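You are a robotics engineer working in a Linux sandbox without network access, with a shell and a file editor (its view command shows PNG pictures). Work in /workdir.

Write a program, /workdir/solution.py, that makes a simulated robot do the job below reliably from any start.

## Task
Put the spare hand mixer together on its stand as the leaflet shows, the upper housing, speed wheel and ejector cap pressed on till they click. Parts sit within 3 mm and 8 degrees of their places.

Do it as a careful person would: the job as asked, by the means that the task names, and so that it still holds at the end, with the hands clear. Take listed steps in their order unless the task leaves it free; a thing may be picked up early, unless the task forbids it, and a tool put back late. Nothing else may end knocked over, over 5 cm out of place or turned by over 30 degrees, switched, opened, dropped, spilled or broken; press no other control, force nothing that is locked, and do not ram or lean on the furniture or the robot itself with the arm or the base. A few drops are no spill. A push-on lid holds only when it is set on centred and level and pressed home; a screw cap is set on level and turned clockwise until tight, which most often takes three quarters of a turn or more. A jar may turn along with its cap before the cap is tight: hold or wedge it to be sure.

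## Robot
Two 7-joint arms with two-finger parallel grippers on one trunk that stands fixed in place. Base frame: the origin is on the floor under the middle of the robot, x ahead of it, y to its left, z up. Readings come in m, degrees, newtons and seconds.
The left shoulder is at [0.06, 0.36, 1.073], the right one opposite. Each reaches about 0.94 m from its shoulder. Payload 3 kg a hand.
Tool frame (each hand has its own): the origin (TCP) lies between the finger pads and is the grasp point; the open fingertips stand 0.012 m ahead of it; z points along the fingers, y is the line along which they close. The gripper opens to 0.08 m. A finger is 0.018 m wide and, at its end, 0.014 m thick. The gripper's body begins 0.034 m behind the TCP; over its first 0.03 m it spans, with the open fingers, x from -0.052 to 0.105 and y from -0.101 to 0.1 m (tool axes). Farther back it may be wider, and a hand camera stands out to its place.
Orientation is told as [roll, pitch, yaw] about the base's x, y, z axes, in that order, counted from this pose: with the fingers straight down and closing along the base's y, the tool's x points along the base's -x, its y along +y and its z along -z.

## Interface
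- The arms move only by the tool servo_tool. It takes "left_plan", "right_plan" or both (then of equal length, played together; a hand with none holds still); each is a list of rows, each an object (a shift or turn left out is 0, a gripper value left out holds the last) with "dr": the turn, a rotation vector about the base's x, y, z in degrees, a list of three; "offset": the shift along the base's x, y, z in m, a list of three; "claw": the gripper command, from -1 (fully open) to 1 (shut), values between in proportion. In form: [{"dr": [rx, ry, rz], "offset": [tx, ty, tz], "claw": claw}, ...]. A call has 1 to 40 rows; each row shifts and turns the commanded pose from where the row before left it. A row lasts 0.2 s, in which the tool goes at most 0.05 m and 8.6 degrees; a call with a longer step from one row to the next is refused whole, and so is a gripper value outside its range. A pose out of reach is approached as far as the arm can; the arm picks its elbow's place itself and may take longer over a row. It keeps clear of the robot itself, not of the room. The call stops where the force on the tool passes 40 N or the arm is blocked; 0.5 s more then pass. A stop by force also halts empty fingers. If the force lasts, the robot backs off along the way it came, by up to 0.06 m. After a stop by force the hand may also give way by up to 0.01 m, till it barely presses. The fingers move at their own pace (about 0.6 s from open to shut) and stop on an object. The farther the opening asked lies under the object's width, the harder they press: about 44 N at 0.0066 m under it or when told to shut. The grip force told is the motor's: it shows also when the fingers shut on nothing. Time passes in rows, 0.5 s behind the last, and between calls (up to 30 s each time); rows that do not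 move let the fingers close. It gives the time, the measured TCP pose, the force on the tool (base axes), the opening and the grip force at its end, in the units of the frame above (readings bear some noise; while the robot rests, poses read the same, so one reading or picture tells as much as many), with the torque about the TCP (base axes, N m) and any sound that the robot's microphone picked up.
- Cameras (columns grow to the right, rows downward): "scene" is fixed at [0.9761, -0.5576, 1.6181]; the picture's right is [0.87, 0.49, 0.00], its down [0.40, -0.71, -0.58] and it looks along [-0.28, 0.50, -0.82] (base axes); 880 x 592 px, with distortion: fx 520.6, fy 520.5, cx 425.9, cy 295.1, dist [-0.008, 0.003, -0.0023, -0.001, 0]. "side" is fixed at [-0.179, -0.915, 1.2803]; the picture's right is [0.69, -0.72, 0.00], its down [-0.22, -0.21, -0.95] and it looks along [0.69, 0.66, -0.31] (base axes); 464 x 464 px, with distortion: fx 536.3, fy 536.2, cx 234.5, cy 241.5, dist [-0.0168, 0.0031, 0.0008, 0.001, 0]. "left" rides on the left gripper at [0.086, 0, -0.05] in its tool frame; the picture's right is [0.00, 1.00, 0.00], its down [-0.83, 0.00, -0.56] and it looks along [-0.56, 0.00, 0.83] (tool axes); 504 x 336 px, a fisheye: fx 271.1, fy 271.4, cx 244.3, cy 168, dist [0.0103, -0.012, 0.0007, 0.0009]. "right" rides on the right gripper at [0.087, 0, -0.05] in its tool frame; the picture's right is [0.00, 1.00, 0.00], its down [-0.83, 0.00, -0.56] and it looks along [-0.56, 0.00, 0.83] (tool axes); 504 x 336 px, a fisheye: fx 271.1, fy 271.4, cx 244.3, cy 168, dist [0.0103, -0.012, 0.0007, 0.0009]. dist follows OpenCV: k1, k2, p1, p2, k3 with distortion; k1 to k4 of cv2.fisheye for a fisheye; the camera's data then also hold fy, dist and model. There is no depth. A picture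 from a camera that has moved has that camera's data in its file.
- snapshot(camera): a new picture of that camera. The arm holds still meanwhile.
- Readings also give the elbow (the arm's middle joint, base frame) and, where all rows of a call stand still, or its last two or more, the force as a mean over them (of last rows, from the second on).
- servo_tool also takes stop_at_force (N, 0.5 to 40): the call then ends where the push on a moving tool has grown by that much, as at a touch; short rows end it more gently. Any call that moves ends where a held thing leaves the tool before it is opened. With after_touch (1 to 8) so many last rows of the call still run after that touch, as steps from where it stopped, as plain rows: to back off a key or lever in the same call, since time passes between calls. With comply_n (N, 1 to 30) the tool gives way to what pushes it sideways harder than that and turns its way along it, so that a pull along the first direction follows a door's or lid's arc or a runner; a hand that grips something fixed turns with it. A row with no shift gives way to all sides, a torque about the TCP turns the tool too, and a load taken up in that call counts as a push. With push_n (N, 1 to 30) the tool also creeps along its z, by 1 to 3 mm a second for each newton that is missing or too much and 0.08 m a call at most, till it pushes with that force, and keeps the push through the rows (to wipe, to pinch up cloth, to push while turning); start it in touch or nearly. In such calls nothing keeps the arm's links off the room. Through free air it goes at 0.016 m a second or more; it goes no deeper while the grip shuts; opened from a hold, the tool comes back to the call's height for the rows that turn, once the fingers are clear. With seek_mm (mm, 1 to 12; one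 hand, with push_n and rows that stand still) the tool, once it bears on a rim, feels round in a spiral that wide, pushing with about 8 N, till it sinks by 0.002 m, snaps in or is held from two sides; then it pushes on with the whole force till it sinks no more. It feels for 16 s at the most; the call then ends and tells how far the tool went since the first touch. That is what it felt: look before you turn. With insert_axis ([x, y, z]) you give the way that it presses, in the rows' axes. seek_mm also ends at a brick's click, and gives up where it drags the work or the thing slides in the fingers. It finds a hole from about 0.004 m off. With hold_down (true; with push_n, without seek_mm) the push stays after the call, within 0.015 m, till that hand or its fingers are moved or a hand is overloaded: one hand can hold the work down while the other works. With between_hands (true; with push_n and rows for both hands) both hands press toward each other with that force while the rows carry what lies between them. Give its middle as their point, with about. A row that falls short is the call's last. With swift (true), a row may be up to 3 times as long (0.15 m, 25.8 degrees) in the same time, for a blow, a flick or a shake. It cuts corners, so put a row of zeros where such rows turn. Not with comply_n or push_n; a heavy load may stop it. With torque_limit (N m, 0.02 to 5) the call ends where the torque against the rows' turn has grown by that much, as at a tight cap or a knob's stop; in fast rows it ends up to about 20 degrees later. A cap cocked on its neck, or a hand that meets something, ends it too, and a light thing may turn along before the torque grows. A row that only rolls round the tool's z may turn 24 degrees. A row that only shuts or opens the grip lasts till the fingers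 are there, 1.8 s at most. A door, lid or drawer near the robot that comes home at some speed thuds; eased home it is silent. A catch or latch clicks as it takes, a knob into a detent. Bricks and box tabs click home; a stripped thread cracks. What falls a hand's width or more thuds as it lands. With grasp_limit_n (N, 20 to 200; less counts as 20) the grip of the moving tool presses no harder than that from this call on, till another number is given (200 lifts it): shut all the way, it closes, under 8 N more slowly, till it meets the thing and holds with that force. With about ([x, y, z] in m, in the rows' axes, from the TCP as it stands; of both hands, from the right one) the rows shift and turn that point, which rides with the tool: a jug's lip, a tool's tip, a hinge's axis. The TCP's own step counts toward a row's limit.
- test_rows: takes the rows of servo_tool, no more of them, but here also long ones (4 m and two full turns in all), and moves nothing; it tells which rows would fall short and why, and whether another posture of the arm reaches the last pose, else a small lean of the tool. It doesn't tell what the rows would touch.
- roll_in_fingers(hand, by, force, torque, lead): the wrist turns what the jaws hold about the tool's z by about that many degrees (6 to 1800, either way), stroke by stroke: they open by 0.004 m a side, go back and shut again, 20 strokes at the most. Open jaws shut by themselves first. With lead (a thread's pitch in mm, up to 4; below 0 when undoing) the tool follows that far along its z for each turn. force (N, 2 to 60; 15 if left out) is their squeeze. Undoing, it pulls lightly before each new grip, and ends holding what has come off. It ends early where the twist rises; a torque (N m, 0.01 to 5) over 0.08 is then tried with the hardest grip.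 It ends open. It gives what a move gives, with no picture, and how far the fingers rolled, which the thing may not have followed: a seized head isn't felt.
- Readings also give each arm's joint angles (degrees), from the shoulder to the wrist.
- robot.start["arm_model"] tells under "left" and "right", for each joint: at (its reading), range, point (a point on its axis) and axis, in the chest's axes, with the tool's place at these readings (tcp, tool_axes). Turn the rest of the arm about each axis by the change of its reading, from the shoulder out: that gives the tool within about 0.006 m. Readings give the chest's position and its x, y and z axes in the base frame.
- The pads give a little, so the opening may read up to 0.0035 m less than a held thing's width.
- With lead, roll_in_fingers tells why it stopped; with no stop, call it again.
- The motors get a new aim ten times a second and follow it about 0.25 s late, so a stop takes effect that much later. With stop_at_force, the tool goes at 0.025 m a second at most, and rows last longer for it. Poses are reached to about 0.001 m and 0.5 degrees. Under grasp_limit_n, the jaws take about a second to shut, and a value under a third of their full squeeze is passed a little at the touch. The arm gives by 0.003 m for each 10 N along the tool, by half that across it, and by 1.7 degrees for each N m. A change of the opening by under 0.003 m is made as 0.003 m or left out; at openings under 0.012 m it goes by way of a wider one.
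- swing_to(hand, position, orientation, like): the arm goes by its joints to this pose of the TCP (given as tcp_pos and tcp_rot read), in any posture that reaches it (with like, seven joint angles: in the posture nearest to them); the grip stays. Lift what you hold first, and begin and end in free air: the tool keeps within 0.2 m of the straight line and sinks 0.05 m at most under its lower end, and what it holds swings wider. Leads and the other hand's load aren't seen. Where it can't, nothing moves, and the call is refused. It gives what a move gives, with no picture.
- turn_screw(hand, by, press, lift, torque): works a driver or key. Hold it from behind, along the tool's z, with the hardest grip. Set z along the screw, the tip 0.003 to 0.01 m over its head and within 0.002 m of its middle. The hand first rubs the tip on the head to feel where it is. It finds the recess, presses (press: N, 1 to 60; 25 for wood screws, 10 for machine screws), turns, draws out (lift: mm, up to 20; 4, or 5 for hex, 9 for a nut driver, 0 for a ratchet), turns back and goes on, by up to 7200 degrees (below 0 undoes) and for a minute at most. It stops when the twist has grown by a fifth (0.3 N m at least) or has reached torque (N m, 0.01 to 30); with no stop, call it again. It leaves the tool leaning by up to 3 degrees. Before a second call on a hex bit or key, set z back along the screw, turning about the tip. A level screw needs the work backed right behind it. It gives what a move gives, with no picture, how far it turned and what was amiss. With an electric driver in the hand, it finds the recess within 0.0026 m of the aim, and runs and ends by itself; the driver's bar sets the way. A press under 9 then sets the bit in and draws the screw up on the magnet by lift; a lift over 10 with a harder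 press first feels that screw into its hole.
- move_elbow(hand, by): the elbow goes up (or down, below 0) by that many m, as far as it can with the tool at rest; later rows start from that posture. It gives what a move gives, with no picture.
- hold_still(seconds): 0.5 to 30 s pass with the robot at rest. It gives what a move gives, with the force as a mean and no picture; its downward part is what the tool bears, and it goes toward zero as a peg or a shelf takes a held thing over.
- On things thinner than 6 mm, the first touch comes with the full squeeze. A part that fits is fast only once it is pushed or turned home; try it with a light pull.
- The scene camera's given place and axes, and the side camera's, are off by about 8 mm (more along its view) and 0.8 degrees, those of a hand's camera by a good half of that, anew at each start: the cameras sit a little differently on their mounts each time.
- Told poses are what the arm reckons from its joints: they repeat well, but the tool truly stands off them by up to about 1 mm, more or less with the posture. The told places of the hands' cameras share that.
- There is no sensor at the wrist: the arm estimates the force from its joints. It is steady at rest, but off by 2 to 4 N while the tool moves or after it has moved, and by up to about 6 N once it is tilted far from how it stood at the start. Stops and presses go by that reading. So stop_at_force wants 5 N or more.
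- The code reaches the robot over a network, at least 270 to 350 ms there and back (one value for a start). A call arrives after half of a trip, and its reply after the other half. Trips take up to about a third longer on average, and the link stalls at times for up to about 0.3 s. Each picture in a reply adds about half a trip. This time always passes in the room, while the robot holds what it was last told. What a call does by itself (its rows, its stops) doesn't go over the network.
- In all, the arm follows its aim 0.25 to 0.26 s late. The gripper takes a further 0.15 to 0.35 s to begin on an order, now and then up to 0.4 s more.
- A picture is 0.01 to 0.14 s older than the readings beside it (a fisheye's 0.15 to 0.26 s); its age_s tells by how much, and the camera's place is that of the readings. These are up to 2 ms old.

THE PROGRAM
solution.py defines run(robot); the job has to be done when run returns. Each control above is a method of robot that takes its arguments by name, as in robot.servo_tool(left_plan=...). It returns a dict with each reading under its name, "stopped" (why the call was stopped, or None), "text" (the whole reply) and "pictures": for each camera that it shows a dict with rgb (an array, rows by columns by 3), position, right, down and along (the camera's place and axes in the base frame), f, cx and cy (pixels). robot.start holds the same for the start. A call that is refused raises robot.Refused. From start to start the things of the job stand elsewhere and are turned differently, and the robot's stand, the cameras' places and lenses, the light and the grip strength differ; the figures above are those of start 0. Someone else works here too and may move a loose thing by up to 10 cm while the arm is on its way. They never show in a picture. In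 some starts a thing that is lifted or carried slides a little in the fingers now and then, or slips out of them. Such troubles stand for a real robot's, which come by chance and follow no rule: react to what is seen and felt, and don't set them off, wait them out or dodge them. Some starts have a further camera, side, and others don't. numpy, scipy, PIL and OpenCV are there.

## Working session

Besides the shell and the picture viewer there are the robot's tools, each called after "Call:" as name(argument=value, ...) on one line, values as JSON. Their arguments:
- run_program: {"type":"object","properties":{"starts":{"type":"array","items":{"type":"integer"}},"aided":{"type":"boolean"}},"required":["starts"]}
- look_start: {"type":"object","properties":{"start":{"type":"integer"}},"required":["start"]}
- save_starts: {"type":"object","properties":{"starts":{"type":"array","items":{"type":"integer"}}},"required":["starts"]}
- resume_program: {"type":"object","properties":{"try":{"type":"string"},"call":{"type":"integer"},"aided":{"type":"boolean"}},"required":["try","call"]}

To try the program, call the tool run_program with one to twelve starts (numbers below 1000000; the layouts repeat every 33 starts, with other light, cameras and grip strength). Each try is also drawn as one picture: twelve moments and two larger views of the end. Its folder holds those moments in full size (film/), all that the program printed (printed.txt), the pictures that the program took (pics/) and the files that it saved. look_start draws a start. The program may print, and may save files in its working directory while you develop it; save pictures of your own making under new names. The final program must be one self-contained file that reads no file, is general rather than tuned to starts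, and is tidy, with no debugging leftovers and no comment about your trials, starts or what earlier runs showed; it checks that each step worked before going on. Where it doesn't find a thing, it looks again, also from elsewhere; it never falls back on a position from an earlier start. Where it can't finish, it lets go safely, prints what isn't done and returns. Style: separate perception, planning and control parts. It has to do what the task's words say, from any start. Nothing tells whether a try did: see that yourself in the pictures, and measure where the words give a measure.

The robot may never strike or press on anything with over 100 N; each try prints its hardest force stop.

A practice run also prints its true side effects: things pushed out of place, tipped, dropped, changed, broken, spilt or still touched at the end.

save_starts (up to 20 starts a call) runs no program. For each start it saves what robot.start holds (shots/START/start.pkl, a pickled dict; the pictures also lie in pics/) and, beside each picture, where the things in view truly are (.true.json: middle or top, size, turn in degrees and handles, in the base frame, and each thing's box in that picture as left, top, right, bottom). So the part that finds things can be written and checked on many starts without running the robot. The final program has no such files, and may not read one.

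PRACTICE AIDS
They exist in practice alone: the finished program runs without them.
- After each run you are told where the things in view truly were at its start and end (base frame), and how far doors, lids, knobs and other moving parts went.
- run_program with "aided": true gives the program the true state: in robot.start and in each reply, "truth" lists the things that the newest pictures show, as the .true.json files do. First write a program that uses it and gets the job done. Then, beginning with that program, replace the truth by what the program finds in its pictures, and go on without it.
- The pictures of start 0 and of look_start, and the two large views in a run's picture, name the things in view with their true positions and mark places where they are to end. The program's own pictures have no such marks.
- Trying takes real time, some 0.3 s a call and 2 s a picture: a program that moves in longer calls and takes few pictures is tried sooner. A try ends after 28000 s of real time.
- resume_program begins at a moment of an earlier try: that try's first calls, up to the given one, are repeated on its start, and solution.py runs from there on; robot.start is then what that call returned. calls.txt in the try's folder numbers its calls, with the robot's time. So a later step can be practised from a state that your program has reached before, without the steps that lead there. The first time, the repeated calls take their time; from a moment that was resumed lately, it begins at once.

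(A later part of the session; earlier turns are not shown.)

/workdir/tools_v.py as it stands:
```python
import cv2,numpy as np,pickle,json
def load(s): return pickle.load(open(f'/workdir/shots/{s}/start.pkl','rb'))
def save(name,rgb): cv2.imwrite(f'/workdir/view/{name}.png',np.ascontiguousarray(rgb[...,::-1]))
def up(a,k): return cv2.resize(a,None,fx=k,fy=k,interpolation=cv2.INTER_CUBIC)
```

```bash
cd /workdir; cat >> tools_v.py <<'E'
import glob
def truth(s):
    out=[]
    for f in glob.glob(f'/workdir/shots/{s}/pics/*.true.json'):
        for t in json.load(open(f))['things']:
            if not any(o['name']==t['name'] and o['centre']==t['centre'] for o in out): out.append(t)
    return out
E
python3 -c "
from tools_v import *
import collections
D=collections.defaultdict(list)
for s in range(33):
    T=truth(s)
    for t in T: D[t['name']].append(t['centre']+[t['yaw'],t['tilt']]+t['size'])
    st=[t for t in T if t['name']=='mixer stand'][0]
    S=load(s)
    print(s,len(T),st['centre'],st['yaw'],list(S['pictures']),S['left_tcp_pos'],S['left_tcp_rot'],S['right_tcp_pos'],S['right_tcp_rot'])
np.set_printoptions(suppress=True,linewidth=200)
for k,v in D.items():
    v=np.array(v);print(k,len(v),'\n   ',v.min(0),'\n   ',v.max(0))
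"
```

```text
0 16 [0.764, -0.106, 0.763] -90.0 ['scene', 'right', 'left', 'side'] [0.614, 0.3005, 1.0756] [0.0, 0.0, 0.0] [0.5212, -0.2567, 1.0628] [0.0, 0.0, 0.0]
1 16 [0.764, -0.106, 0.763] -90.0 ['scene', 'right', 'left', 'side'] [0.5568, 0.3261, 0.9955] [0.0, 0.0, 0.0] [0.6115, -0.2237, 1.0384] [0.0, 0.0, 0.0]
2 16 [0.764, -0.106, 0.763] -90.0 ['scene', 'right', 'left', 'side'] [0.5325, 0.2706, 1.0396] [0.0, 0.0, 0.0] [0.5202, -0.1844, 1.089] [0.0, 0.0, 0.0]
3 16 [0.764, -0.106, 0.763] -90.0 ['scene', 'right', 'left', 'side'] [0.5121, 0.2558, 1.0043] [0.0, 0.0, 0.0] [0.4962, -0.212, 1.0306] [-0.1, 0.2, 0.3]
4 15 [0.764, -0.106, 0.763] -90.0 ['scene', 'right', 'left', 'side'] [0.4537, 0.261, 1.0865] [0.0, 0.0, 0.0] [0.4916, -0.2117, 1.079] [0.0, -0.1, 0.0]
5 16 [0.764, -0.106, 0.763] -90.0 ['scene', 'right', 'left', 'side'] [0.562, 0.2415, 1.0128] [0.0, 0.0, 0.0] [0.6394, -0.238, 1.0603] [0.0, 0.0, 0.1]
6 16 [0.764, -0.106, 0.763] -90.0 ['scene', 'right', 'left', 'side'] [0.6398, 0.2278, 1.083] [0.0, 0.0, 0.0] [0.5777, -0.2984, 1.0458] [0.0, 0.0, 0.0]
7 16 [0.764, -0.106, 0.763] -90.0 ['scene', 'right', 'left', 'side'] [0.5612, 0.1952, 1.0762] [0.0, 0.0, 0.0] [0.5553, -0.2146, 1.0506] [0.0, 0.0, 0.0]
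8 16 [0.764, -0.106, 0.763] -90.0 ['scene', 'right', 'left', 'side'] [0.5909, 0.248, 1.0622] [0.0, 0.0, 0.0] [0.6115, -0.3067, 1.0117] [0.0, 0.0, 0.0]
9 16 [0.764, -0.106, 0.763] -90.0 ['scene', 'right', 'left', 'side'] [0.5273, 0.1831, 1.0689] [0.0, 0.0, -0.1] [0.5062, -0.1413, 1.0696] [0.0, 0.0, 0.0]
10 16 [0.764, -0.106, 0.763] -90.0 ['scene', 'right', 'left', 'side'] [0.569, 0.2134, 1.088] [0.0, 0.0, 0.0] [0.6041, -0.3157, 1.0892] [0.0, 0.0, 0.0]
11 16 [0.764, -0.106, 0.763] -90.0 ['scene', 'right', 'left', 'side'] [0.6105, 0.2054, 1.0339] [0.0, 0.0, 0.0] [0.5963, -0.2753, 1.0849] [0.0, 0.0, 0.0]
12 15 [0.764, -0.106, 0.763] -90.0 ['scene', 'right', 'left', 'side'] [0.5421, 0.2289, 1.0917] [-0.1, 0.0, 0.0] [0.5613, -0.2366, 1.0322] [0.0, 0.0, 0.0]
13 15 [0.764, -0.106, 0.763] -90.0 ['scene', 'right', 'left', 'side'] [0.4692, 0.243, 1.0964] [0.0, 0.0, 0.0] [0.5941, -0.2721, 1.0089] [0.0, 0.0, 0.0]
14 16 [0.764, -0.106, 0.763] -90.0 ['scene', 'right', 'left', 'side'] [0.6345, 0.2098, 1.0737] [0.0, 0.0, 0.1] [0.6213, -0.3115, 1.0329] [0.0, 0.0, 0.0]
15 16 [0.764, -0.106, 0.763] -90.0 ['scene', 'right', 'left', 'side'] [0.618, 0.3017, 1.0481] [0.1, 0.0, 0.0] [0.6237, -0.2955, 1.0711] [0.0, 0.0, 0.0]
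16 15 [0.764, -0.106, 0.763] -90.0 ['scene', 'right', 'left', 'side'] [0.3604, 0.6533, 1.0216] [0.0, 0.0, -0.1] [0.5265, -0.2049, 1.0597] [0.0, 0.0, 0.0]
17 16 [0.764, -0.106, 0.763] -90.0 ['scene', 'right', 'left', 'side'] [0.5751, 0.2199, 1.0025] [-0.1, 0.0, 0.2] [0.6447, -0.2683, 1.0393] [0.0, 0.0, 0.0]
18 16 [0.764, -0.106, 0.763] -90.0 ['scene', 'right', 'left', 'side'] [0.5647, 0.2961, 1.0414] [0.0, 0.0, 0.0] [0.6379, -0.2439, 1.0136] [0.0, 0.0, 0.0]
19 16 [0.764, -0.106, 0.763] -90.0 ['scene', 'right', 'left', 'side'] [0.5929, 0.2677, 1.0201] [0.0, 0.0, 0.0] [0.6196, -0.2596, 1.058] [0.0, 0.0, 0.0]
20 15 [0.764, -0.106, 0.763] -90.0 ['scene', 'right', 'left', 'side'] [0.5009, 0.1904, 1.0396] [0.0, 0.0, 0.0] [0.5895, -0.2673, 1.0003] [0.0, -0.1, 0.1]
21 15 [0.764, -0.106, 0.763] -90.0 ['scene', 'right', 'left', 'side'] [0.4582, 0.2638, 1.0509] [0.1, -0.1, -0.1] [0.5401, -0.1603, 1.0376] [0.0, 0.0, -0.1]
22 16 [0.764, -0.106, 0.763] -90.0 ['scene', 'right', 'left', 'side'] [0.5823, 0.2347, 1.0915] [0.0, 0.0, 0.0] [0.5723, -0.3043, 1.0705] [0.0, 0.0, 0.0]
23 16 [0.764, -0.106, 0.763] -90.0 ['scene', 'right', 'left', 'side'] [0.5853, 0.3137, 0.9892] [0.0, 0.0, -0.3] [0.5191, -0.162, 1.0135] [0.0, 0.0, 0.0]
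24 15 [0.764, -0.106, 0.763] -90.0 ['scene', 'right', 'left', 'side'] [0.3649, 0.6486, 1.009] [0.0, 0.0, 0.0] [0.4715, -0.2354, 1.0341] [0.0, 0.0, 0.0]
25 16 [0.764, -0.106, 0.763] -90.0 ['scene', 'right', 'left', 'side'] [0.4684, 0.236, 1.0041] [0.0, 0.1, 0.0] [0.5646, -0.2493, 1.0077] [0.0, 0.0, 0.0]
26 16 [0.764, -0.106, 0.763] -90.0 ['scene', 'right', 'left', 'side'] [0.647, 0.2294, 1.0572] [0.0, 0.0, 0.0] [0.5757, -0.3206, 0.9951] [0.0, 0.0, 0.0]
27 15 [0.764, -0.106, 0.763] -90.0 ['scene', 'right', 'left', 'side'] [0.3708, 0.642, 1.0082] [0.0, 0.0, 0.0] [0.6218, -0.2058, 1.0783] [-0.1, -0.1, 0.1]
28 16 [0.764, -0.106, 0.763] -90.0 ['scene', 'right', 'left', 'side'] [0.5702, 0.3242, 1.0292] [0.0, -0.1, -0.1] [0.5663, -0.2219, 1.0333] [0.0, 0.0, 0.0]Traceback (most recent call last):
  File "<string>", line 8, in <module>
    st=[t for t in T if t['name']=='mixer stand'][0]
       ~~~~~~~~~~~~~~~~~~~~~~~~~~~~~~~~~~~~~~~~~~^^^
IndexError: list index out of range
```

Call:
look_start(start=4)

```text
clock: 0.0
left_tcp_pos: [0.4537, 0.261, 1.0865]
left_tcp_rot: [0.0, 0.0, 0.0]
left_contact_force: [0.0, 0.0, 0.0]
left_torque: [0.0, 0.0, 0.0]
left_gripper_width: 0.0801
left_finger_force: 0.1
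left_joint angles: [5.7, -25.8, 7.8, 142.4, 3.8, 63.2, 10.9]
left_elbow: [-0.0047, 0.355, 1.3929]
right_tcp_pos: [0.4916, -0.2117, 1.079]
right_tcp_rot: [0.0, -0.1, 0.0]
right_contact_force: [0.0, 0.0, 0.0]
right_torque: [0.0, 0.0, 0.0]
right_gripper_width: 0.0801
right_finger_force: 0.1
right_joint angles: [9.1, -16.3, 9.3, 135.0, 3.0, 61.0, 16.6]
right_elbow: [0.0479, -0.348, 1.3992]
chest position: [0.0, -0.0001, 1.073]
chest axes: [[1.0, 0.0, 0.0], [0.0, 1.0, 0.0], [0.0, 0.0, 1.0]]
pictures: runs/003_start4/pics/000_scene.png, runs/003_start4/pics/000_right.png, runs/003_start4/pics/000_left.png, runs/003_start4/pics/000_side.png
```

```bash
cd /workdir; python3 -c "
from tools_v import *
import collections
D=collections.defaultdict(list)
for s in range(33):
    T=truth(s)
    for t in T: D[t['name']].append(t['centre']+[t['yaw'],t['tilt']]+t['size'])
    S=load(s)
    if s>28: print(s,len(T),list(S['pictures']),S['left_tcp_pos'],S['right_tcp_pos'])
np.set_printoptions(suppress=True,linewidth=200)
for k,v in D.items():
    v=np.array(v);print(k,len(v),'\n   ',v.min(0),'\n   ',v.max(0))
W=1400;H=700
im=np.full((H,W,3),255,np.uint8)
cols={}
rng=np.random.default_rng(1)
for i,(k,v) in enumerate(D.items()):
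    c=tuple(int(x) for x in cv2.cvtColor(np.uint8([[[i*13%180,255,120+i%3*60]]]),cv2.COLOR_HSV2RGB)[0,0])
    cv2.putText(im,k,(10,20+i*18),0,0.5,c,1)
    for t in v:
        P=lambda x,y:(int(700-y*1200),int(700-(x-0.5)*1200))
        a=np.radians(t[3]);e=np.array([np.cos(a),np.sin(a)])*t[5]/2;f=np.array([-np.sin(a),np.cos(a)])*t[6]/2
        pts=np.array([P(*(np.array(t[:2])+u*e+w*f)) for u,w in((1,1),(1,-1),(-1,-1),(-1,1))])
        cv2.polylines(im,[pts],True,c,1)
save('a',im)
"
```

```text
29 15 ['scene', 'right', 'left', 'side'] [0.6583, 0.2261, 1.0837] [0.4774, -0.2609, 1.0924]
30 16 ['scene', 'right', 'left', 'side'] [0.5553, 0.2161, 1.0914] [0.577, -0.318, 1.0857]
31 16 ['scene', 'right', 'left', 'side'] [0.5788, 0.2107, 1.0295] [0.607, -0.3255, 1.092]
32 15 ['scene', 'right', 'left', 'side'] [0.3758, 0.6365, 1.0301] [0.5952, -0.2913, 1.0284]
lower mixer housing 33 
    [   0.612    0.067    0.757 -117.       0.       0.184    0.082    0.034] 
    [  0.704   0.229   0.757 -72.      0.      0.184   0.082   0.034]
worm wheel 66 
    [   0.757    0.119    0.77  -111.       0.       0.029    0.029    0.044] 
    [  0.838   0.281   0.77  -65.      0.      0.029   0.029   0.044]
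brush holder 66 
    [   0.567   -0.396    0.758 -127.       0.       0.012    0.014    0.036] 
    [  0.742  -0.166   0.758 -55.      0.      0.012   0.014   0.036]
spare beater 66 
    [   0.834    0.149    0.819 -111.       2.       0.046    0.046    0.142] 
    [  0.911   0.325   0.819 -65.      2.      0.046   0.046   0.142]
mixer motor 33 
    [   0.59    -0.129    0.758 -122.       0.       0.126    0.044    0.036] 
    [  0.665   0.001   0.758 -71.      0.      0.126   0.044   0.036]
speed switch 33 
    [   0.585   -0.504    0.759 -123.       0.       0.012    0.026    0.039] 
    [  0.738  -0.327   0.759 -54.      0.      0.012   0.026   0.039]
ejector yoke 33 
    [   0.594   -0.288    0.752 -129.       0.       0.018    0.056    0.024] 
    [  0.717  -0.122   0.752 -54.      0.      0.018   0.056   0.024]
ejector spring 33 
    [   0.758    0.233    0.756 -111.       0.       0.013    0.013    0.016] 
    [  0.833   0.335   0.756 -65.      0.      0.013   0.013   0.016]
upper mixer housing 33 
    [   0.795   -0.429    0.791 -128.       0.       0.184    0.082    0.103] 
    [  0.908  -0.341   0.791 -64.      0.      0.184   0.082   0.103]
speed wheel 33 
    [   0.594   -0.357    0.747 -129.       0.       0.021    0.021    0.014] 
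    [  0.776  -0.182   0.747 -54.      0.      0.021   0.021   0.014]
ejector cap 33 
    [   0.591   -0.448    0.749 -128.       0.       0.018    0.018    0.018] 
    [  0.832  -0.268   0.749 -53.      0.      0.018   0.018   0.018]
drying board 24 
    [   0.797    0.158    0.756 -111.       0.       0.22     0.13     0.033] 
    [  0.867   0.255   0.756 -68.      0.      0.22    0.13    0.033]
mixer stand 32 
    [  0.764  -0.106   0.763 -90.      0.      0.256   0.112   0.046] 
    [  0.764  -0.106   0.763 -90.      0.      0.256   0.112   0.046]
```

View /workdir/view/a.png

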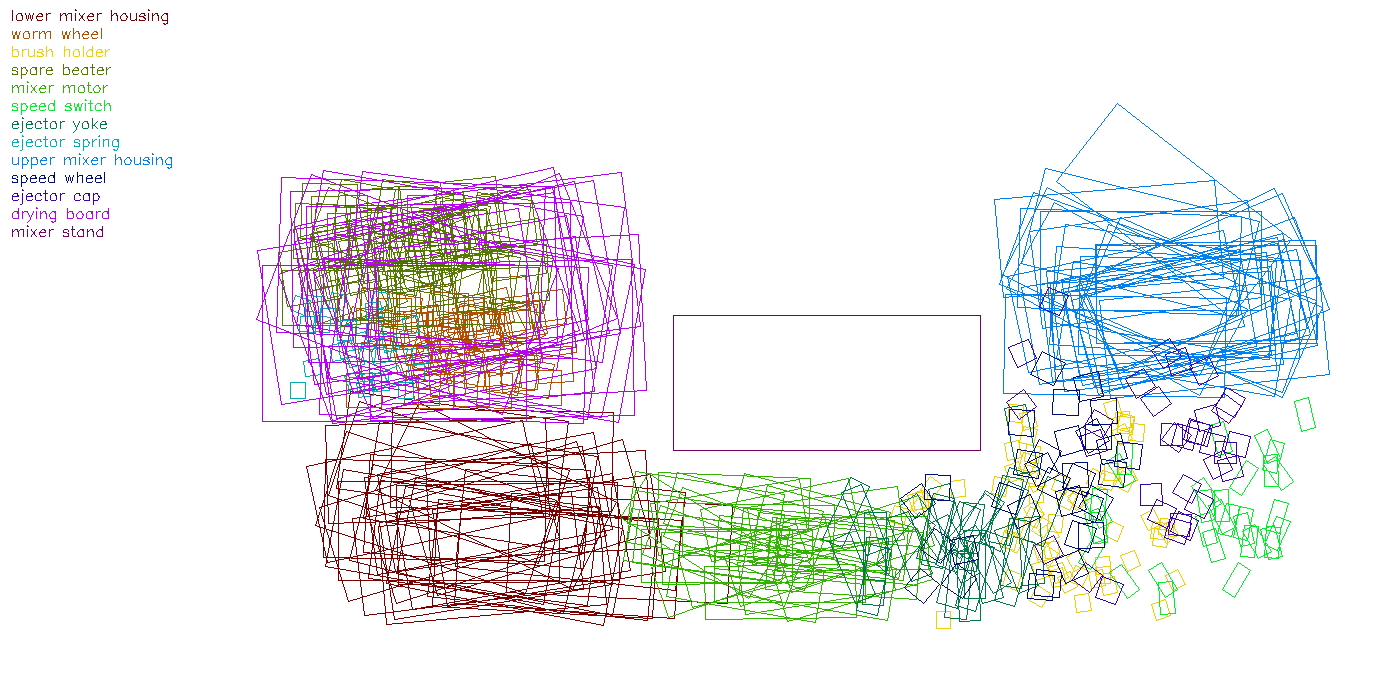

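```bash
cd /workdir; cat > xlib.py <<'E'
import numpy as np, pickle, os, time
from scipy.spatial.transform import Rotation as Rot
R0=np.diag([-1.,1,-1])
def rpy2R(r): return Rot.from_euler('xyz',r,degrees=True).as_matrix()@R0
class X:
    def __init__(s,robot):
        s.r=robot; s.last=robot.start; s.n=0; s.pics=[]
    def pose(s,h): return np.array(s.last[h+'_tcp_pos']), rpy2R(s.last[h+'_tcp_rot'])
    def rows(s,h,p,R,v=0.045,w=8.0):
        p0,Rr=s.pose(h)
        d=np.array(p)-p0; rv=Rot.from_matrix(R@Rr.T).as_rotvec(degrees=True)
        n=int(max(1,np.ceil(max(np.linalg.norm(d)/v,np.linalg.norm(rv)/w))))
        return [dict(offset=(d/n).tolist(),dr=(rv/n).tolist()) for _ in range(n)]
    def go(s,h,p,R=None,claw=None,v=0.045,w=8.0,**k):
        if R is None: R=s.pose(h)[1]
        R=np.array(R)
        if R.shape==(3,): R=rpy2R(R)
        rows=s.rows(h,p,R,v,w)
        if claw is not None: rows[0]['claw']=claw
        while rows:
            s.last=s.r.servo_tool(**{h+'_plan':rows[:40]},**k); rows=rows[40:]
            if s.last['stopped']: print('STOP',s.last['stopped']); break
        return s.last
    def snap(s,cam,tag=''):
        r=s.r.snapshot(camera=cam); pic=dict(r['pictures'][cam]); pic['tag']=tag; pic['cam']=cam
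        pic['truth']=r.get('truth'); pic['read']={k:v for k,v in s.last.items() if k not in('pictures','truth','text','arm_model')}
        s.pics.append(pic); pickle.dump(s.pics,open('pics.pkl','wb')); return r
    def lookat(s,h,target,dist,az,el,roll=0):
        """camera looks along azimuth az, el degrees under the horizon"""
        R=Rot.from_euler('z',az,degrees=True).as_matrix()@Rot.from_euler('y',el-55.8,degrees=True).as_matrix()@R0
        al=R@np.array([-0.562,0,0.827])
        R=Rot.from_rotvec(al*np.radians(roll)).as_matrix()@R
        c=np.array(target)-al*dist
        return s.go(h,c-R@np.array([0.0865,0,-0.05]),R)
E
cat > body.py <<'E'
def run(robot):
    x=X(robot)
    print(os.getcwd(), os.listdir('.'), os.path.exists('/workdir/xlib.py'))
    print(robot.start.keys()); print(robot.start.get('truth'))
    t=time.time()
    r=x.go('left',[0.55,0.4,1.1],[0,0,0]); print(time.time()-t, r['text'], r.keys(), list(r['pictures']))
    r=x.go('right',[0.7,-0.2,1.1],[0,-25,0]); print(time.time()-t, r['text'])
    r=x.snap('right','leaf'); print(time.time()-t, r['text'], r.keys())
    r=x.go('right',[0.8,-0.2,1.0],[0,-25,0])
    r=x.snap('right','leaf'); r=x.snap('scene'); print(time.time()-t)
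E
cat xlib.py body.py > solution.py
```

```text
(no output)
```

Call:
run_program(starts=[0], aided=true)

```text
start 0: the program ran to its end; ended at 8 s after 6 calls; force stops 0; side effects: none; picture: runs/004_start0/film.png
truly, at the start (base frame, m): lower mixer housing middle [0.639, 0.16, 0.757], turned -89.0 degrees; worm wheel middle [0.776, 0.181, 0.77], turned -87.0 degrees; brush holder middle [0.661, -0.184, 0.758], turned -125.0 degrees; spare beater middle [0.851, 0.23, 0.819], turned -87.0 degrees; worm wheel middle [0.779, 0.121, 0.77], turned -87.0 degrees; brush holder middle [0.739, -0.263, 0.758], turned -94.0 degrees; spare beater middle [0.855, 0.15, 0.819], turned -87.0 degrees; mixer motor middle [0.665, -0.028, 0.758], turned -92.0 degrees; speed switch middle [0.629, -0.428, 0.759], turned -73.0 degrees; ejector yoke middle [0.61, -0.127, 0.752], turned -67.0 degrees; ejector spring middle [0.773, 0.236, 0.756], turned -87.0 degrees; upper mixer housing middle [0.816, -0.416, 0.791], turned -78.0 degrees; speed wheel middle [0.657, -0.27, 0.747], turned -65.0 degrees; ejector cap middle [0.676, -0.406, 0.749], turned -120.0 degrees; drying board middle [0.817, 0.158, 0.756], turned -87.0 degrees; mixer stand middle [0.764, -0.106, 0.763], turned -90.0 degrees
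truly, at the end (base frame, m): lower mixer housing middle [0.639, 0.16, 0.757], turned -89.0 degrees; worm wheel middle [0.776, 0.181, 0.77], turned -87.0 degrees; brush holder middle [0.661, -0.184, 0.758], turned -125.0 degrees; spare beater middle [0.851, 0.23, 0.819], turned -87.0 degrees; worm wheel middle [0.779, 0.121, 0.77], turned -87.0 degrees; brush holder middle [0.739, -0.263, 0.758], turned -94.0 degrees; spare beater middle [0.855, 0.15, 0.819], turned -87.0 degrees; mixer motor middle [0.665, -0.028, 0.758], turned -92.0 degrees; speed switch middle [0.629, -0.428, 0.759], turned -73.0 degrees; ejector yoke middle [0.61, -0.127, 0.752], turned -67.0 degrees; ejector spring middle [0.773, 0.236, 0.756], turned -87.0 degrees; upper mixer housing middle [0.816, -0.416, 0.791], turned -78.0 degrees; speed wheel middle [0.657, -0.27, 0.747], turned -65.0 degrees; ejector cap middle [0.676, -0.406, 0.749], turned -120.0 degrees; mixer stand middle [0.764, -0.106, 0.763], turned -90.0 degrees; leaflet middle [1.051, -0.174, 0.873], turned -102.0 degrees
: [0.018, 0.018, 0.018], 'yaw': -120.0, 'tilt': 0, 'foot_top_z': [0.74, 0.757]}, {'name': 'drying board', 'centre': [0.817, 0.158, 0.756], 'size': [0.22, 0.13, 0.033], 'yaw': -87.0, 'tilt': 0, 'foot_top_z': [0.74, 0.773]}, {'name': 'mixer stand', 'centre': [0.764, -0.106, 0.763], 'size': [0.256, 0.112, 0.046], 'yaw': -90.0, 'tilt': 0, 'foot_top_z': [0.74, 0.786]}]
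0.8498682975769043 clock: 1.3
left_tcp_pos: [0.5501, 0.3999, 1.1002]
left_tcp_rot: [-0.2, -0.1, 0.0]
left_contact_force: [2.8, 0.3, 0.8]
left_torque: [0.07, 0.19, 0.04]
left_gripper_width: 0.08
left_finger_force: 0.1
left_joint angles: [-2.8, -10.9, -1.8, 126.6, -0.2, 64.2, -4.6]
left_elbow: [0.0811, 0.3642, 1.399]
right_tcp_pos: [0.5212, -0.2568, 1.0627]
right_tcp_rot: [0.1, 0.0, 0.0]
right_contact_force: [0.1, 0.1, -0.1]
right_torque: [-0.13, 0.06, -0.02]
right_gripper_width: 0.08
right_finger_force: 0.0
right_joint angles: [6.2, -12.3, 6.1, 133.6, 1.6, 58.6, 11.4]
right_elbow: [0.0722, -0.3502, 1.399]
left joints allow a turn about the tool's z of: [210.0, -120.0]
chest position: [0.0, -0.0001, 1.0731]
chest axes: [[1.0, 0.0, -0.0001], [0.0, 1.0, 0.0001], [0.0001, -0.0001, 1.0]] dict_keys(['stopped', 'text', 'clock', 'left_tcp_pos', 'left_tcp_rot', 'left_contact_force', 'left_torque', 'left_gripper_width', 'left_finger_force', 'left_joint angles', 'left_elbow', 'right_tcp_pos', 'right_tcp_rot', 'right_contact_force', 'right_torque', 'right_gripper_width', 'right_finger_force', 'right_joint angles', 'right_elbow', "left joints allow a turn about the tool's z of", 'chest position', 'chest axes', 'truth', 'pictures']) []
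2.2346911430358887 clock: 3.9
left_tcp_pos: [0.5504, 0.4001, 1.1001]
left_tcp_rot: [0.0, 0.0, 0.0]
left_contact_force: [1.0, 1.1, 0.2]
left_torque: [-0.04, -0.07, 0.02]
left_gripper_width: 0.08
left_finger_force: 0.1
left_joint angles: [-2.8, -10.8, -1.8, 126.4, -0.4, 64.4, -4.4]
left_elbow: [0.0819, 0.3639, 1.3992]
right_tcp_pos: [0.6997, -0.2009, 1.1001]
right_tcp_rot: [-0.1, -25.2, 0.2]
right_contact_force: [-0.7, 0.9, -1.0]
right_torque: [-0.28, -0.08, -0.01]
right_gripper_width: 0.08
right_finger_force: 0.0
right_joint angles: [6.9, 7.2, 8.1, 113.3, -12.4, 35.7, 23.1]
right_elbow: [0.1778, -0.3339, 1.376]
right joints allow a turn about the tool's z of: [90.0, -230.0]
chest position: [0.0, 0.0, 1.0731]
chest axes: [[1.0, 0.0, -0.0001], [0.0, 1.0, 0.0], [0.0001, 0.0, 1.0]]
3.8659558296203613 taken dict_keys(['stopped', 'text', 'taken', 'truth', 'pictures'])
9.896256685256958
```

```bash
cd /workdir; ls -R runs/004_start0; head -c 600 runs/004_start0/printed.txt; cat runs/004_start0/calls.txt; python3 -c "
from tools_v import *
P=pickle.load(open('runs/004_start0/pics.pkl','rb'))
print(P[0]['truth'])
save('a',np.vstack([up(p['rgb'][::-1,::-1],2.5) for p in P[:2]]))
"
```

```text
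runs/004_start0:
calls.txt
film
film.png
pics
pics.pkl
printed.txt
solution.py

runs/004_start0/film:
00_0s.png
01_0s.png
02_7s.png
03_7s.png
04_7s.png
05_7s.png
06_8s.png
07_8s.png
08_8s.png
09_8s.png
10_8s.png
11_8s.png

runs/004_start0/pics:
000_left.json
000_left.png
000_right.json
000_right.png
000_scene.json
000_scene.png
000_side.json
000_side.png
003_right.json
003_right.png
006_right.json
006_right.png
007_scene.json
007_scene.png
/workdir/runs/004_start0 ['.link', 'solution.py', 'printed.txt', 'pics'] True
dict_keys(['stopped', 'text', 'clock', 'left_tcp_pos', 'left_tcp_rot', 'left_contact_force', 'left_torque', 'left_gripper_width', 'left_finger_force', 'left_joint angles', 'left_elbow', 'right_tcp_pos', 'right_tcp_rot', 'right_contact_force', 'right_torque', 'right_gripper_width', 'right_finger_force', 'right_joint angles', 'right_elbow', 'chest position', 'chest axes', 'truth', 'pictures', 'arm_model'])
[{'name': 'lower mixer housing', 'centre': [0.639, 0.16, 0.757], 'size': [0.184, 0.082, 0.034], 'yaw': -89.0, 'til1 1.3 s servo_tool
2 3.9 s servo_tool
3 4.2 s snapshot
4 6.9 s servo_tool
5 7.3 s snapshot
6 7.7 s snapshot
[{'name': 'lower mixer housing', 'centre': [0.639, 0.16, 0.757], 'size': [0.184, 0.082, 0.034], 'yaw': -89.0, 'tilt': 0, 'foot_top_z': [0.74, 0.774]}, {'name': 'worm wheel', 'centre': [0.776, 0.181, 0.77], 'size': [0.029, 0.029, 0.044], 'yaw': -87.0, 'tilt': 0, 'foot_top_z': [0.748, 0.792]}, {'name': 'brush holder', 'centre': [0.661, -0.184, 0.758], 'size': [0.012, 0.014, 0.036], 'yaw': -125.0, 'tilt': 0, 'foot_top_z': [0.74, 0.776]}, {'name': 'spare beater', 'centre': [0.851, 0.23, 0.819], 'size': [0.046, 0.046, 0.142], 'yaw': -87.0, 'tilt': 2, 'foot_top_z': [0.747, 0.891]}, {'name': 'worm wheel', 'centre': [0.779, 0.121, 0.77], 'size': [0.029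, 0.029, 0.044], 'yaw': -87.0, 'tilt': 0, 'foot_top_z': [0.748, 0.792]}, {'name': 'brush holder', 'centre': [0.739, -0.263, 0.758], 'size': [0.012, 0.014, 0.036], 'yaw': -94.0, 'tilt': 0, 'foot_top_z': [0.74, 0.776]}, {'name': 'spare beater', 'centre': [0.855, 0.15, 0.819], 'size': [0.046, 0.046, 0.142], 'yaw': -87.0, 'tilt': 2, 'foot_top_z': [0.747, 0.891]}, {'name': 'mixer motor', 'centre': [0.665, -0.028, 0.758], 'size': [0.126, 0.044, 0.036], 'yaw': -92.0, 'tilt': 0, 'foot_top_z': [0.74, 0.776]}, {'name': 'speed switch', 'centre': [0.629, -0.428, 0.759], 'size': [0.012, 0.026, 0.039], 'yaw': -73.0, 'tilt': 0, 'foot_top_z': [0.74, 0.779]}, {'name': 'ejector yoke', 'centre': [0.61, -0.127, 0.752], 'size': [0.018, 0.056, 0.024], 'yaw': -67.0, 'tilt': 0, 'foot_top_z': [0.74, 0.764]}, {'name': 'ejector spring', 'centre': [0.773, 0.236, 0.756], 'size': [0.013, 0.013, 0.016], 'yaw': -87.0, 'tilt': 0, 'foot_top_z': [0.748, 0.764]}, {'name': 'upper mixer housing', 'centre': [0.816, -0.416, 0.791], 'size': [0.184, 0.082, 0.103], 'yaw': -78.0, 'tilt': 0, 'foot_top_z': [0.74, 0.843]}, {'name': 'speed wheel', 'centre': [0.657, -0.27, 0.747], 'size': [0.021, 0.021, 0.014], 'yaw': -65.0, 'tilt': 0, 'foot_top_z': [0.74, 0.754]}, {'name': 'ejector cap', 'centre': [0.676, -0.406, 0.749], 'size': [0.018, 0.018, 0.018], 'yaw': -120.0, 'tilt': 0, 'foot_top_z': [0.74, 0.757]}, {'name': 'mixer stand', 'centre': [0.764, -0.106, 0.763], 'size': [0.256, 0.112, 0.046], 'yaw': -90.0, 'tilt': 0, 'foot_top_z': [0.74, 0.786]}, {'name': 'leaflet', 'centre': [1.051, -0.174, 0.873], 'size': [0.42, 0.193, 0.265], 'yaw': -102.0, 'tilt': 0, 'foot_top_z': [0.74, 1.005]}]
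```

View /workdir/view/a.png

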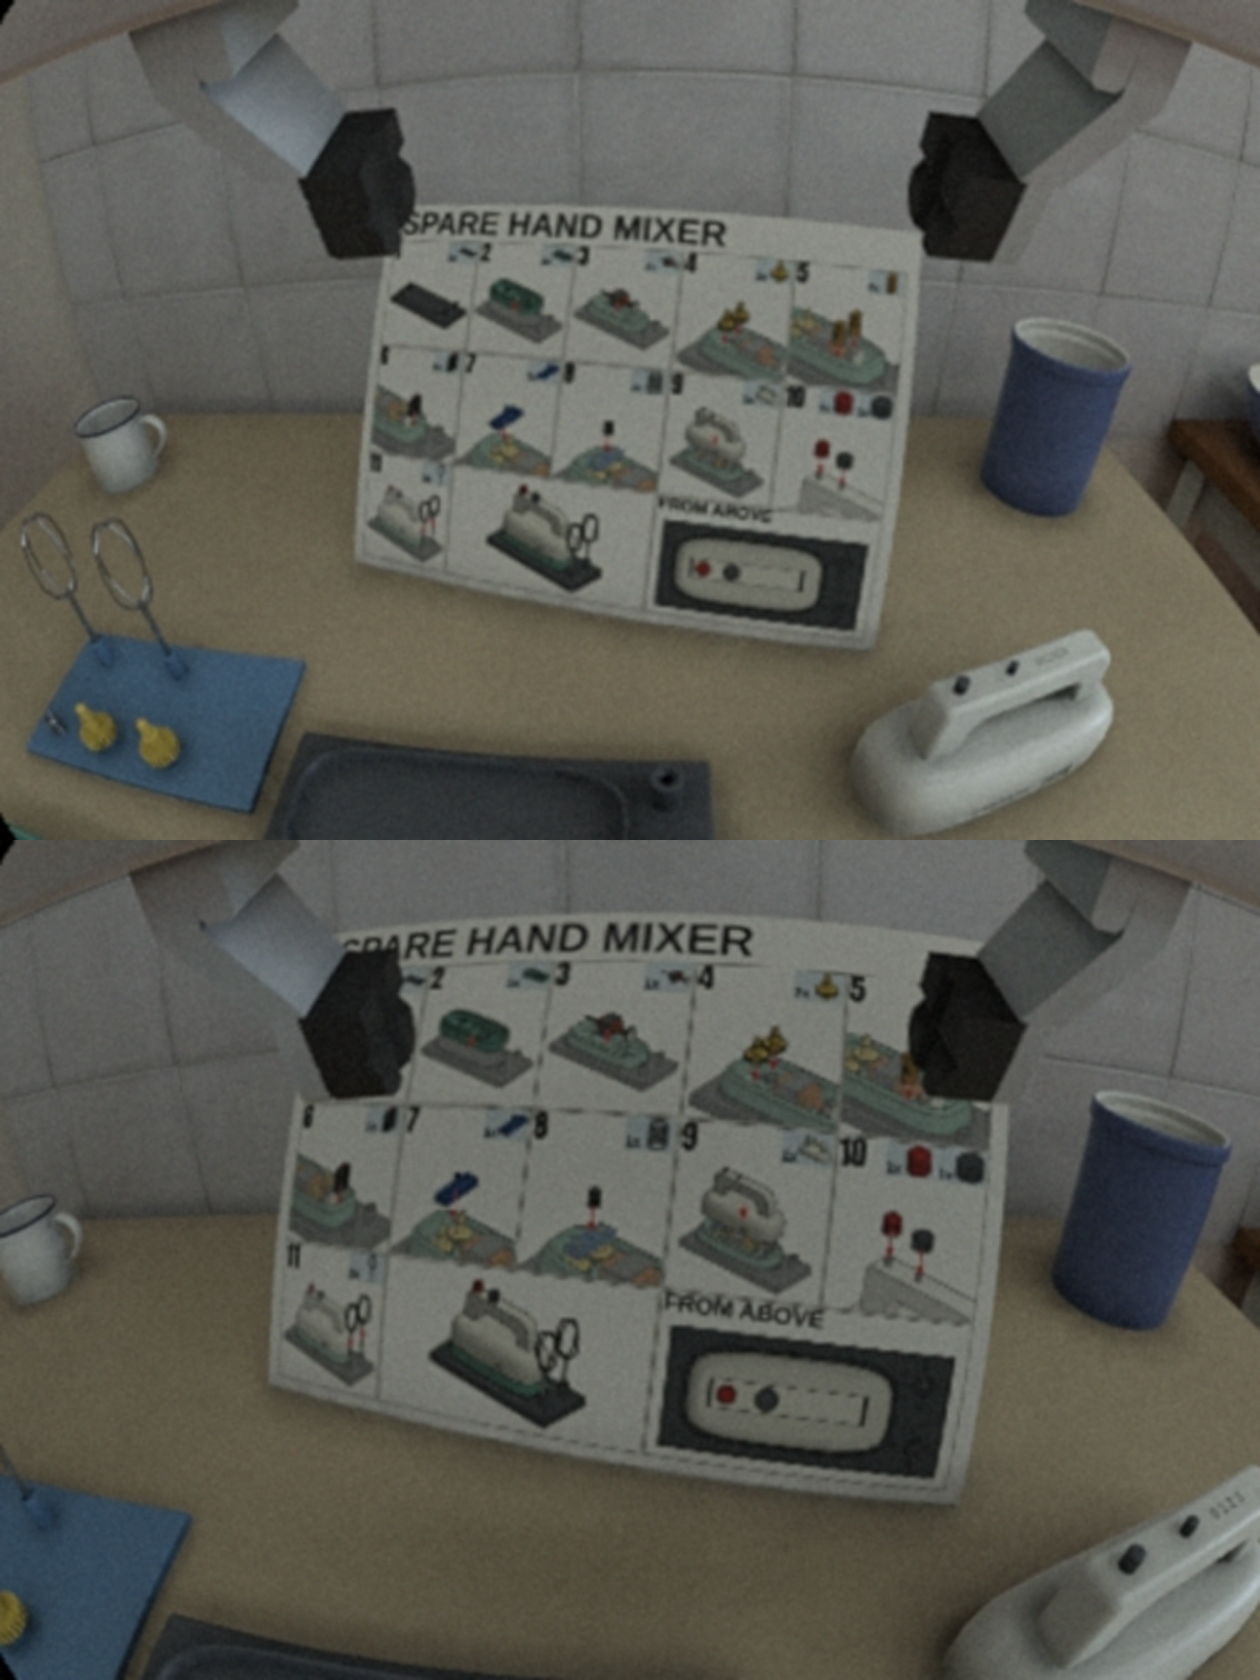

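```bash
cd /workdir; cat > body.py <<'E'
def run(robot):
    x=X(robot)
    x.go('left',[0.5,0.45,1.1],[0,0,0])
    x.go('right',[0.7,-0.2,1.1],[0,-25,0])
    L=[t for t in x.snap('right','leaf')['truth'] if t['name']=='leaflet'][0]
    print(L)
    c=np.array(L['centre']); a=np.radians(L['yaw'])
    u=np.array([np.cos(a),np.sin(a),0]); n=np.array([-np.sin(a),np.cos(a),0])
    v=n*np.sin(np.radians(33))+np.array([0,0,np.cos(np.radians(33))])
    for vv in (0.075,-0.01,-0.08):
        for uu in ((-0.14,0,0.14) if vv!=-0.01 else (0.14,0,-0.14)):
            r=x.lookat('right',c+uu*u+vv*v,0.15,L['yaw']+90,36 if vv>-0.05 else 42)
            print(r['right_tcp_pos'],r['right_tcp_rot'],r['stopped'])
            x.snap('right','leaf')
E
cat xlib.py body.py > solution.py
python3 -c "
from tools_v import *
for i in range(33):
    s=load(i)
    o=[]
    for c in ('left','right'):
        g=cv2.cvtColor(s['pictures'][c]['rgb'],cv2.COLOR_RGB2GRAY).astype(float)
        gb=cv2.GaussianBlur(g,(0,0),0.7)
        gx=np.hypot(cv2.Sobel(gb,-1,1,0),cv2.Sobel(gb,-1,0,1))
        gb2=cv2.GaussianBlur(g,(0,0),2)
        gx2=np.hypot(cv2.Sobel(gb2,-1,1,0),cv2.Sobel(gb2,-1,0,1))
        o+=[round(g.mean()),round(np.percentile(gx,99)/np.percentile(gx2,99),2),round(np.median(np.abs(g-cv2.medianBlur(g.astype(np.uint8),5))),1), s['pictures'][c]['f'],s['pictures'][c]['cx'],s['pictures'][c]['rgb'].shape[0]]
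    print(i,*o)
"
```

```text
0 104 1.98 1.0 271.1 244.3 336 79 1.76 1.0 271.1 244.3 336
1 93 1.66 1.0 271.1 244.3 336 117 1.75 1.0 271.1 244.3 336
2 96 1.79 1.0 271.1 244.3 336 107 1.93 1.0 271.1 244.3 336
3 89 1.59 1.0 271.1 244.3 336 103 1.72 1.0 271.1 244.3 336
4 94 1.63 0.0 271.1 244.3 336 97 1.65 0.0 271.1 244.3 336
5 99 1.92 1.0 271.1 244.3 336 83 1.77 1.0 271.1 244.3 336
6 109 1.92 1.0 271.1 244.3 336 102 1.63 1.0 271.1 244.3 336
7 83 1.87 1.0 271.1 244.3 336 85 1.78 1.0 271.1 244.3 336
8 86 1.81 1.0 271.1 244.3 336 107 1.75 1.0 271.1 244.3 336
9 74 1.78 1.0 271.1 244.3 336 89 1.89 1.0 271.1 244.3 336
10 100 1.85 1.0 271.1 244.3 336 127 1.76 1.0 271.1 244.3 336
11 81 1.75 1.0 271.1 244.3 336 106 1.76 1.0 271.1 244.3 336
12 92 1.85 1.0 271.1 244.3 336 95 1.71 1.0 271.1 244.3 336
13 104 1.86 1.0 271.1 244.3 336 102 1.85 1.0 271.1 244.3 336
14 94 1.73 1.0 271.1 244.3 336 121 1.82 1.0 271.1 244.3 336
15 106 1.88 1.0 271.1 244.3 336 132 1.83 1.0 271.1 244.3 336
16 89 1.69 1.0 271.1 244.3 336 92 1.79 1.0 271.1 244.3 336
17 112 1.77 1.0 271.1 244.3 336 137 1.86 1.0 271.1 244.3 336
18 75 1.84 1.0 271.1 244.3 336 93 1.81 2.0 271.1 244.3 336
19 83 1.74 1.0 271.1 244.3 336 103 1.69 1.0 271.1 244.3 336
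20 89 1.61 1.0 271.1 244.3 336 90 1.62 1.0 271.1 244.3 336
21 112 1.88 1.0 271.1 244.3 336 116 1.68 1.0 271.1 244.3 336
22 88 1.9 1.0 271.1 244.3 336 110 1.88 2.0 271.1 244.3 336
23 103 1.94 1.0 271.1 244.3 336 117 1.67 1.0 271.1 244.3 336
24 100 1.64 1.0 271.1 244.3 336 110 1.68 2.0 271.1 244.3 336
25 98 1.8 1.0 271.1 244.3 336 119 1.52 1.0 271.1 244.3 336
26 114 1.61 1.0 271.1 244.3 336 120 1.55 1.0 271.1 244.3 336
27 95 1.66 1.0 271.1 244.3 336 100 1.86 1.0 271.1 244.3 336
28 116 1.62 1.0 271.1 244.3 336 100 1.72 1.0 271.1 244.3 336
29 87 1.86 2.0 271.1 244.3 336 97 1.81 1.0 271.1 244.3 336
30 97 1.83 1.0 271.1 244.3 336 97 1.73 1.0 271.1 244.3 336
31 105 1.76 1.0 271.1 244.3 336 103 1.76 1.0 271.1 244.3 336
32 94 1.79 1.0 271.1 244.3 336 98 1.68 1.0 271.1 244.3 336
```

Call:
run_program(starts=[4], aided=true)

```text
start 4: the program ran to its end; ended at 21 s after 21 calls; force stops 0; side effects: none; picture: runs/005_start4/film.png
truly, at the start (base frame, m): lower mixer housing middle [0.632, 0.156, 0.757], turned -80.0 degrees; worm wheel middle [0.811, 0.272, 0.77], turned -92.0 degrees; brush holder middle [0.623, -0.286, 0.758], turned -74.0 degrees; spare beater middle [0.89, 0.315, 0.819], turned -92.0 degrees; worm wheel middle [0.809, 0.212, 0.77], turned -92.0 degrees; brush holder middle [0.731, -0.355, 0.758], turned -102.0 degrees; spare beater middle [0.887, 0.235, 0.819], turned -92.0 degrees; mixer motor middle [0.597, -0.038, 0.758], turned -100.0 degrees; speed switch middle [0.685, -0.453, 0.759], turned -123.0 degrees; ejector yoke middle [0.628, -0.146, 0.752], turned -91.0 degrees; ejector spring middle [0.813, 0.327, 0.756], turned -92.0 degrees; upper mixer housing middle [0.819, -0.409, 0.791], turned -74.0 degrees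; speed wheel middle [0.599, -0.216, 0.747], turned -125.0 degrees; ejector cap middle [0.719, -0.404, 0.749], turned -106.0 degrees; mixer stand middle [0.764, -0.106, 0.763], turned -90.0 degrees
truly, at the end (base frame, m): lower mixer housing middle [0.632, 0.156, 0.757], turned -80.0 degrees; worm wheel middle [0.811, 0.272, 0.77], turned -92.0 degrees; brush holder middle [0.623, -0.286, 0.758], turned -74.0 degrees; spare beater middle [0.89, 0.315, 0.819], turned -92.0 degrees; worm wheel middle [0.809, 0.212, 0.77], turned -92.0 degrees; brush holder middle [0.731, -0.355, 0.758], turned -102.0 degrees; spare beater middle [0.887, 0.235, 0.819], turned -92.0 degrees; mixer motor middle [0.597, -0.038, 0.758], turned -100.0 degrees; speed switch middle [0.685, -0.453, 0.759], turned -123.0 degrees; ejector yoke middle [0.628, -0.146, 0.752], turned -91.0 degrees; ejector spring middle [0.813, 0.327, 0.756], turned -92.0 degrees; upper mixer housing middle [0.819, -0.409, 0.791], turned -74.0 degrees; speed wheel middle [0.599, -0.216, 0.747], turned -125.0 degrees; ejector cap middle [0.719, -0.404, 0.749], turned -106.0 degrees; leaflet middle [1.056, -0.175, 0.873], turned -105.0 degrees; mixer stand middle [0.764, -0.106, 0.763], turned -90.0 degrees
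{'name': 'leaflet', 'centre': [1.056, -0.175, 0.873], 'size': [0.42, 0.193, 0.265], 'yaw': -105.0, 'tilt': 0, 'foot_top_z': [0.74, 1.005]}
[0.8889, -0.1289, 1.0563] [0.3, -22.6, -7.1] None
[0.8887, -0.129, 1.0556] [0.3, -22.6, -7.1] None
[0.8903, -0.1323, 1.0549] [0.3, -22.6, -7.1] None
[0.8932, -0.1401, 1.0497] [0.3, -22.6, -7.6] None
[0.8937, -0.1407, 1.0483] [0.2, -22.6, -7.6] None
[0.8943, -0.1403, 1.0479] [0.3, -22.8, -7.6] None
[0.894, -0.1402, 1.0462] [0.3, -22.6, -7.6] None
[0.8947, -0.1409, 1.0436] [0.2, -22.5, -7.6] None
[0.8985, -0.1547, 1.0284] [0.7, -21.6, -8.6] None
```

```bash
cd /workdir; cat > kin.py <<'E'
import numpy as np
from scipy.spatial.transform import Rotation as Rot
class Kin:
    def __init__(s,m,chest):
        s.at=np.array(m['at']);s.rng=np.array(m['range']);s.pt=np.array(m['point'])+chest
        s.ax=np.array(m['axis']);s.ax/=np.linalg.norm(s.ax,axis=1)[:,None]
        s.tcp=np.array(m['tcp'])+chest;s.R=np.array(m['tool_axes']).T
    def fk(s,q):
        R=np.eye(3);t=np.zeros(3);P=[];A=[]
        Rs=Rot.from_rotvec(s.ax*np.radians(q-s.at)[:,None]).as_matrix()
        for i in range(7):
            P.append(R@s.pt[i]+t);A.append(R@s.ax[i])
            t=t+R@(s.pt[i]-Rs[i]@s.pt[i]);R=R@Rs[i]
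        return R@s.tcp+t,R@s.R,np.array(P),np.array(A)
    def ik(s,p,R,q=None,n=60):
        q=(s.at if q is None else np.array(q,float)).copy()
        for _ in range(n):
            t,Rr,P,A=s.fk(q)
            e=np.r_[p-t,0.2*Rot.from_matrix(R@Rr.T).as_rotvec()]
            if np.linalg.norm(e)<1e-4: break
            J=np.vstack([np.cross(A,t-P).T,0.2*A.T])
            dq=np.degrees(J.T@np.linalg.solve(J@J.T+1e-4*np.eye(6),e))
            dq*=min(1,15/np.abs(dq).max())
            q=np.clip(q+dq,s.rng[:,0]+2,s.rng[:,1]-2)
        return q,np.linalg.norm(e)
E
python3 -c "
from tools_v import *
from kin import *
from xlib import *
np.set_printoptions(suppress=True,precision=3,linewidth=200)
s=load(4)
K={h:Kin(s['arm_model'][h],np.array(s['chest position'])) for h in ('left','right')}
P=pickle.load(open('runs/005_start4/pics.pkl','rb'))
for p in P[:4]:
    q=np.array(p['read']['right_joint angles']);t,R,Pp,A=K['right'].fk(q);print(q,t,p['read']['right_tcp_pos'],np.linalg.norm(Pp[4]-Pp[1]))
save('a',up(P[-1]['rgb'][::-1,::-1],3))
"
```

```text
[  6.5   7.5   8.7 112.7 -12.7  36.5  23.6] [ 0.7 -0.2  1.1] [0.6997, -0.1999, 1.1002] 0.5282924122739489
[ 15.7  62.4   5.3  29.4 -14.7  67.8  27.4] [ 0.889 -0.129  1.057] [0.8889, -0.1289, 1.0563] 0.7191811427359194
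[ 15.7  62.4   5.3  29.5 -14.7  67.7  27.4] [ 0.889 -0.129  1.056] [0.8887, -0.129, 1.0556] 0.7191665271604307
[ 15.7  64.8   5.3  25.3 -14.6  69.5  26.8] [ 0.89  -0.133  1.055] [0.8903, -0.1323, 1.0549] 0.7193127302126013
```

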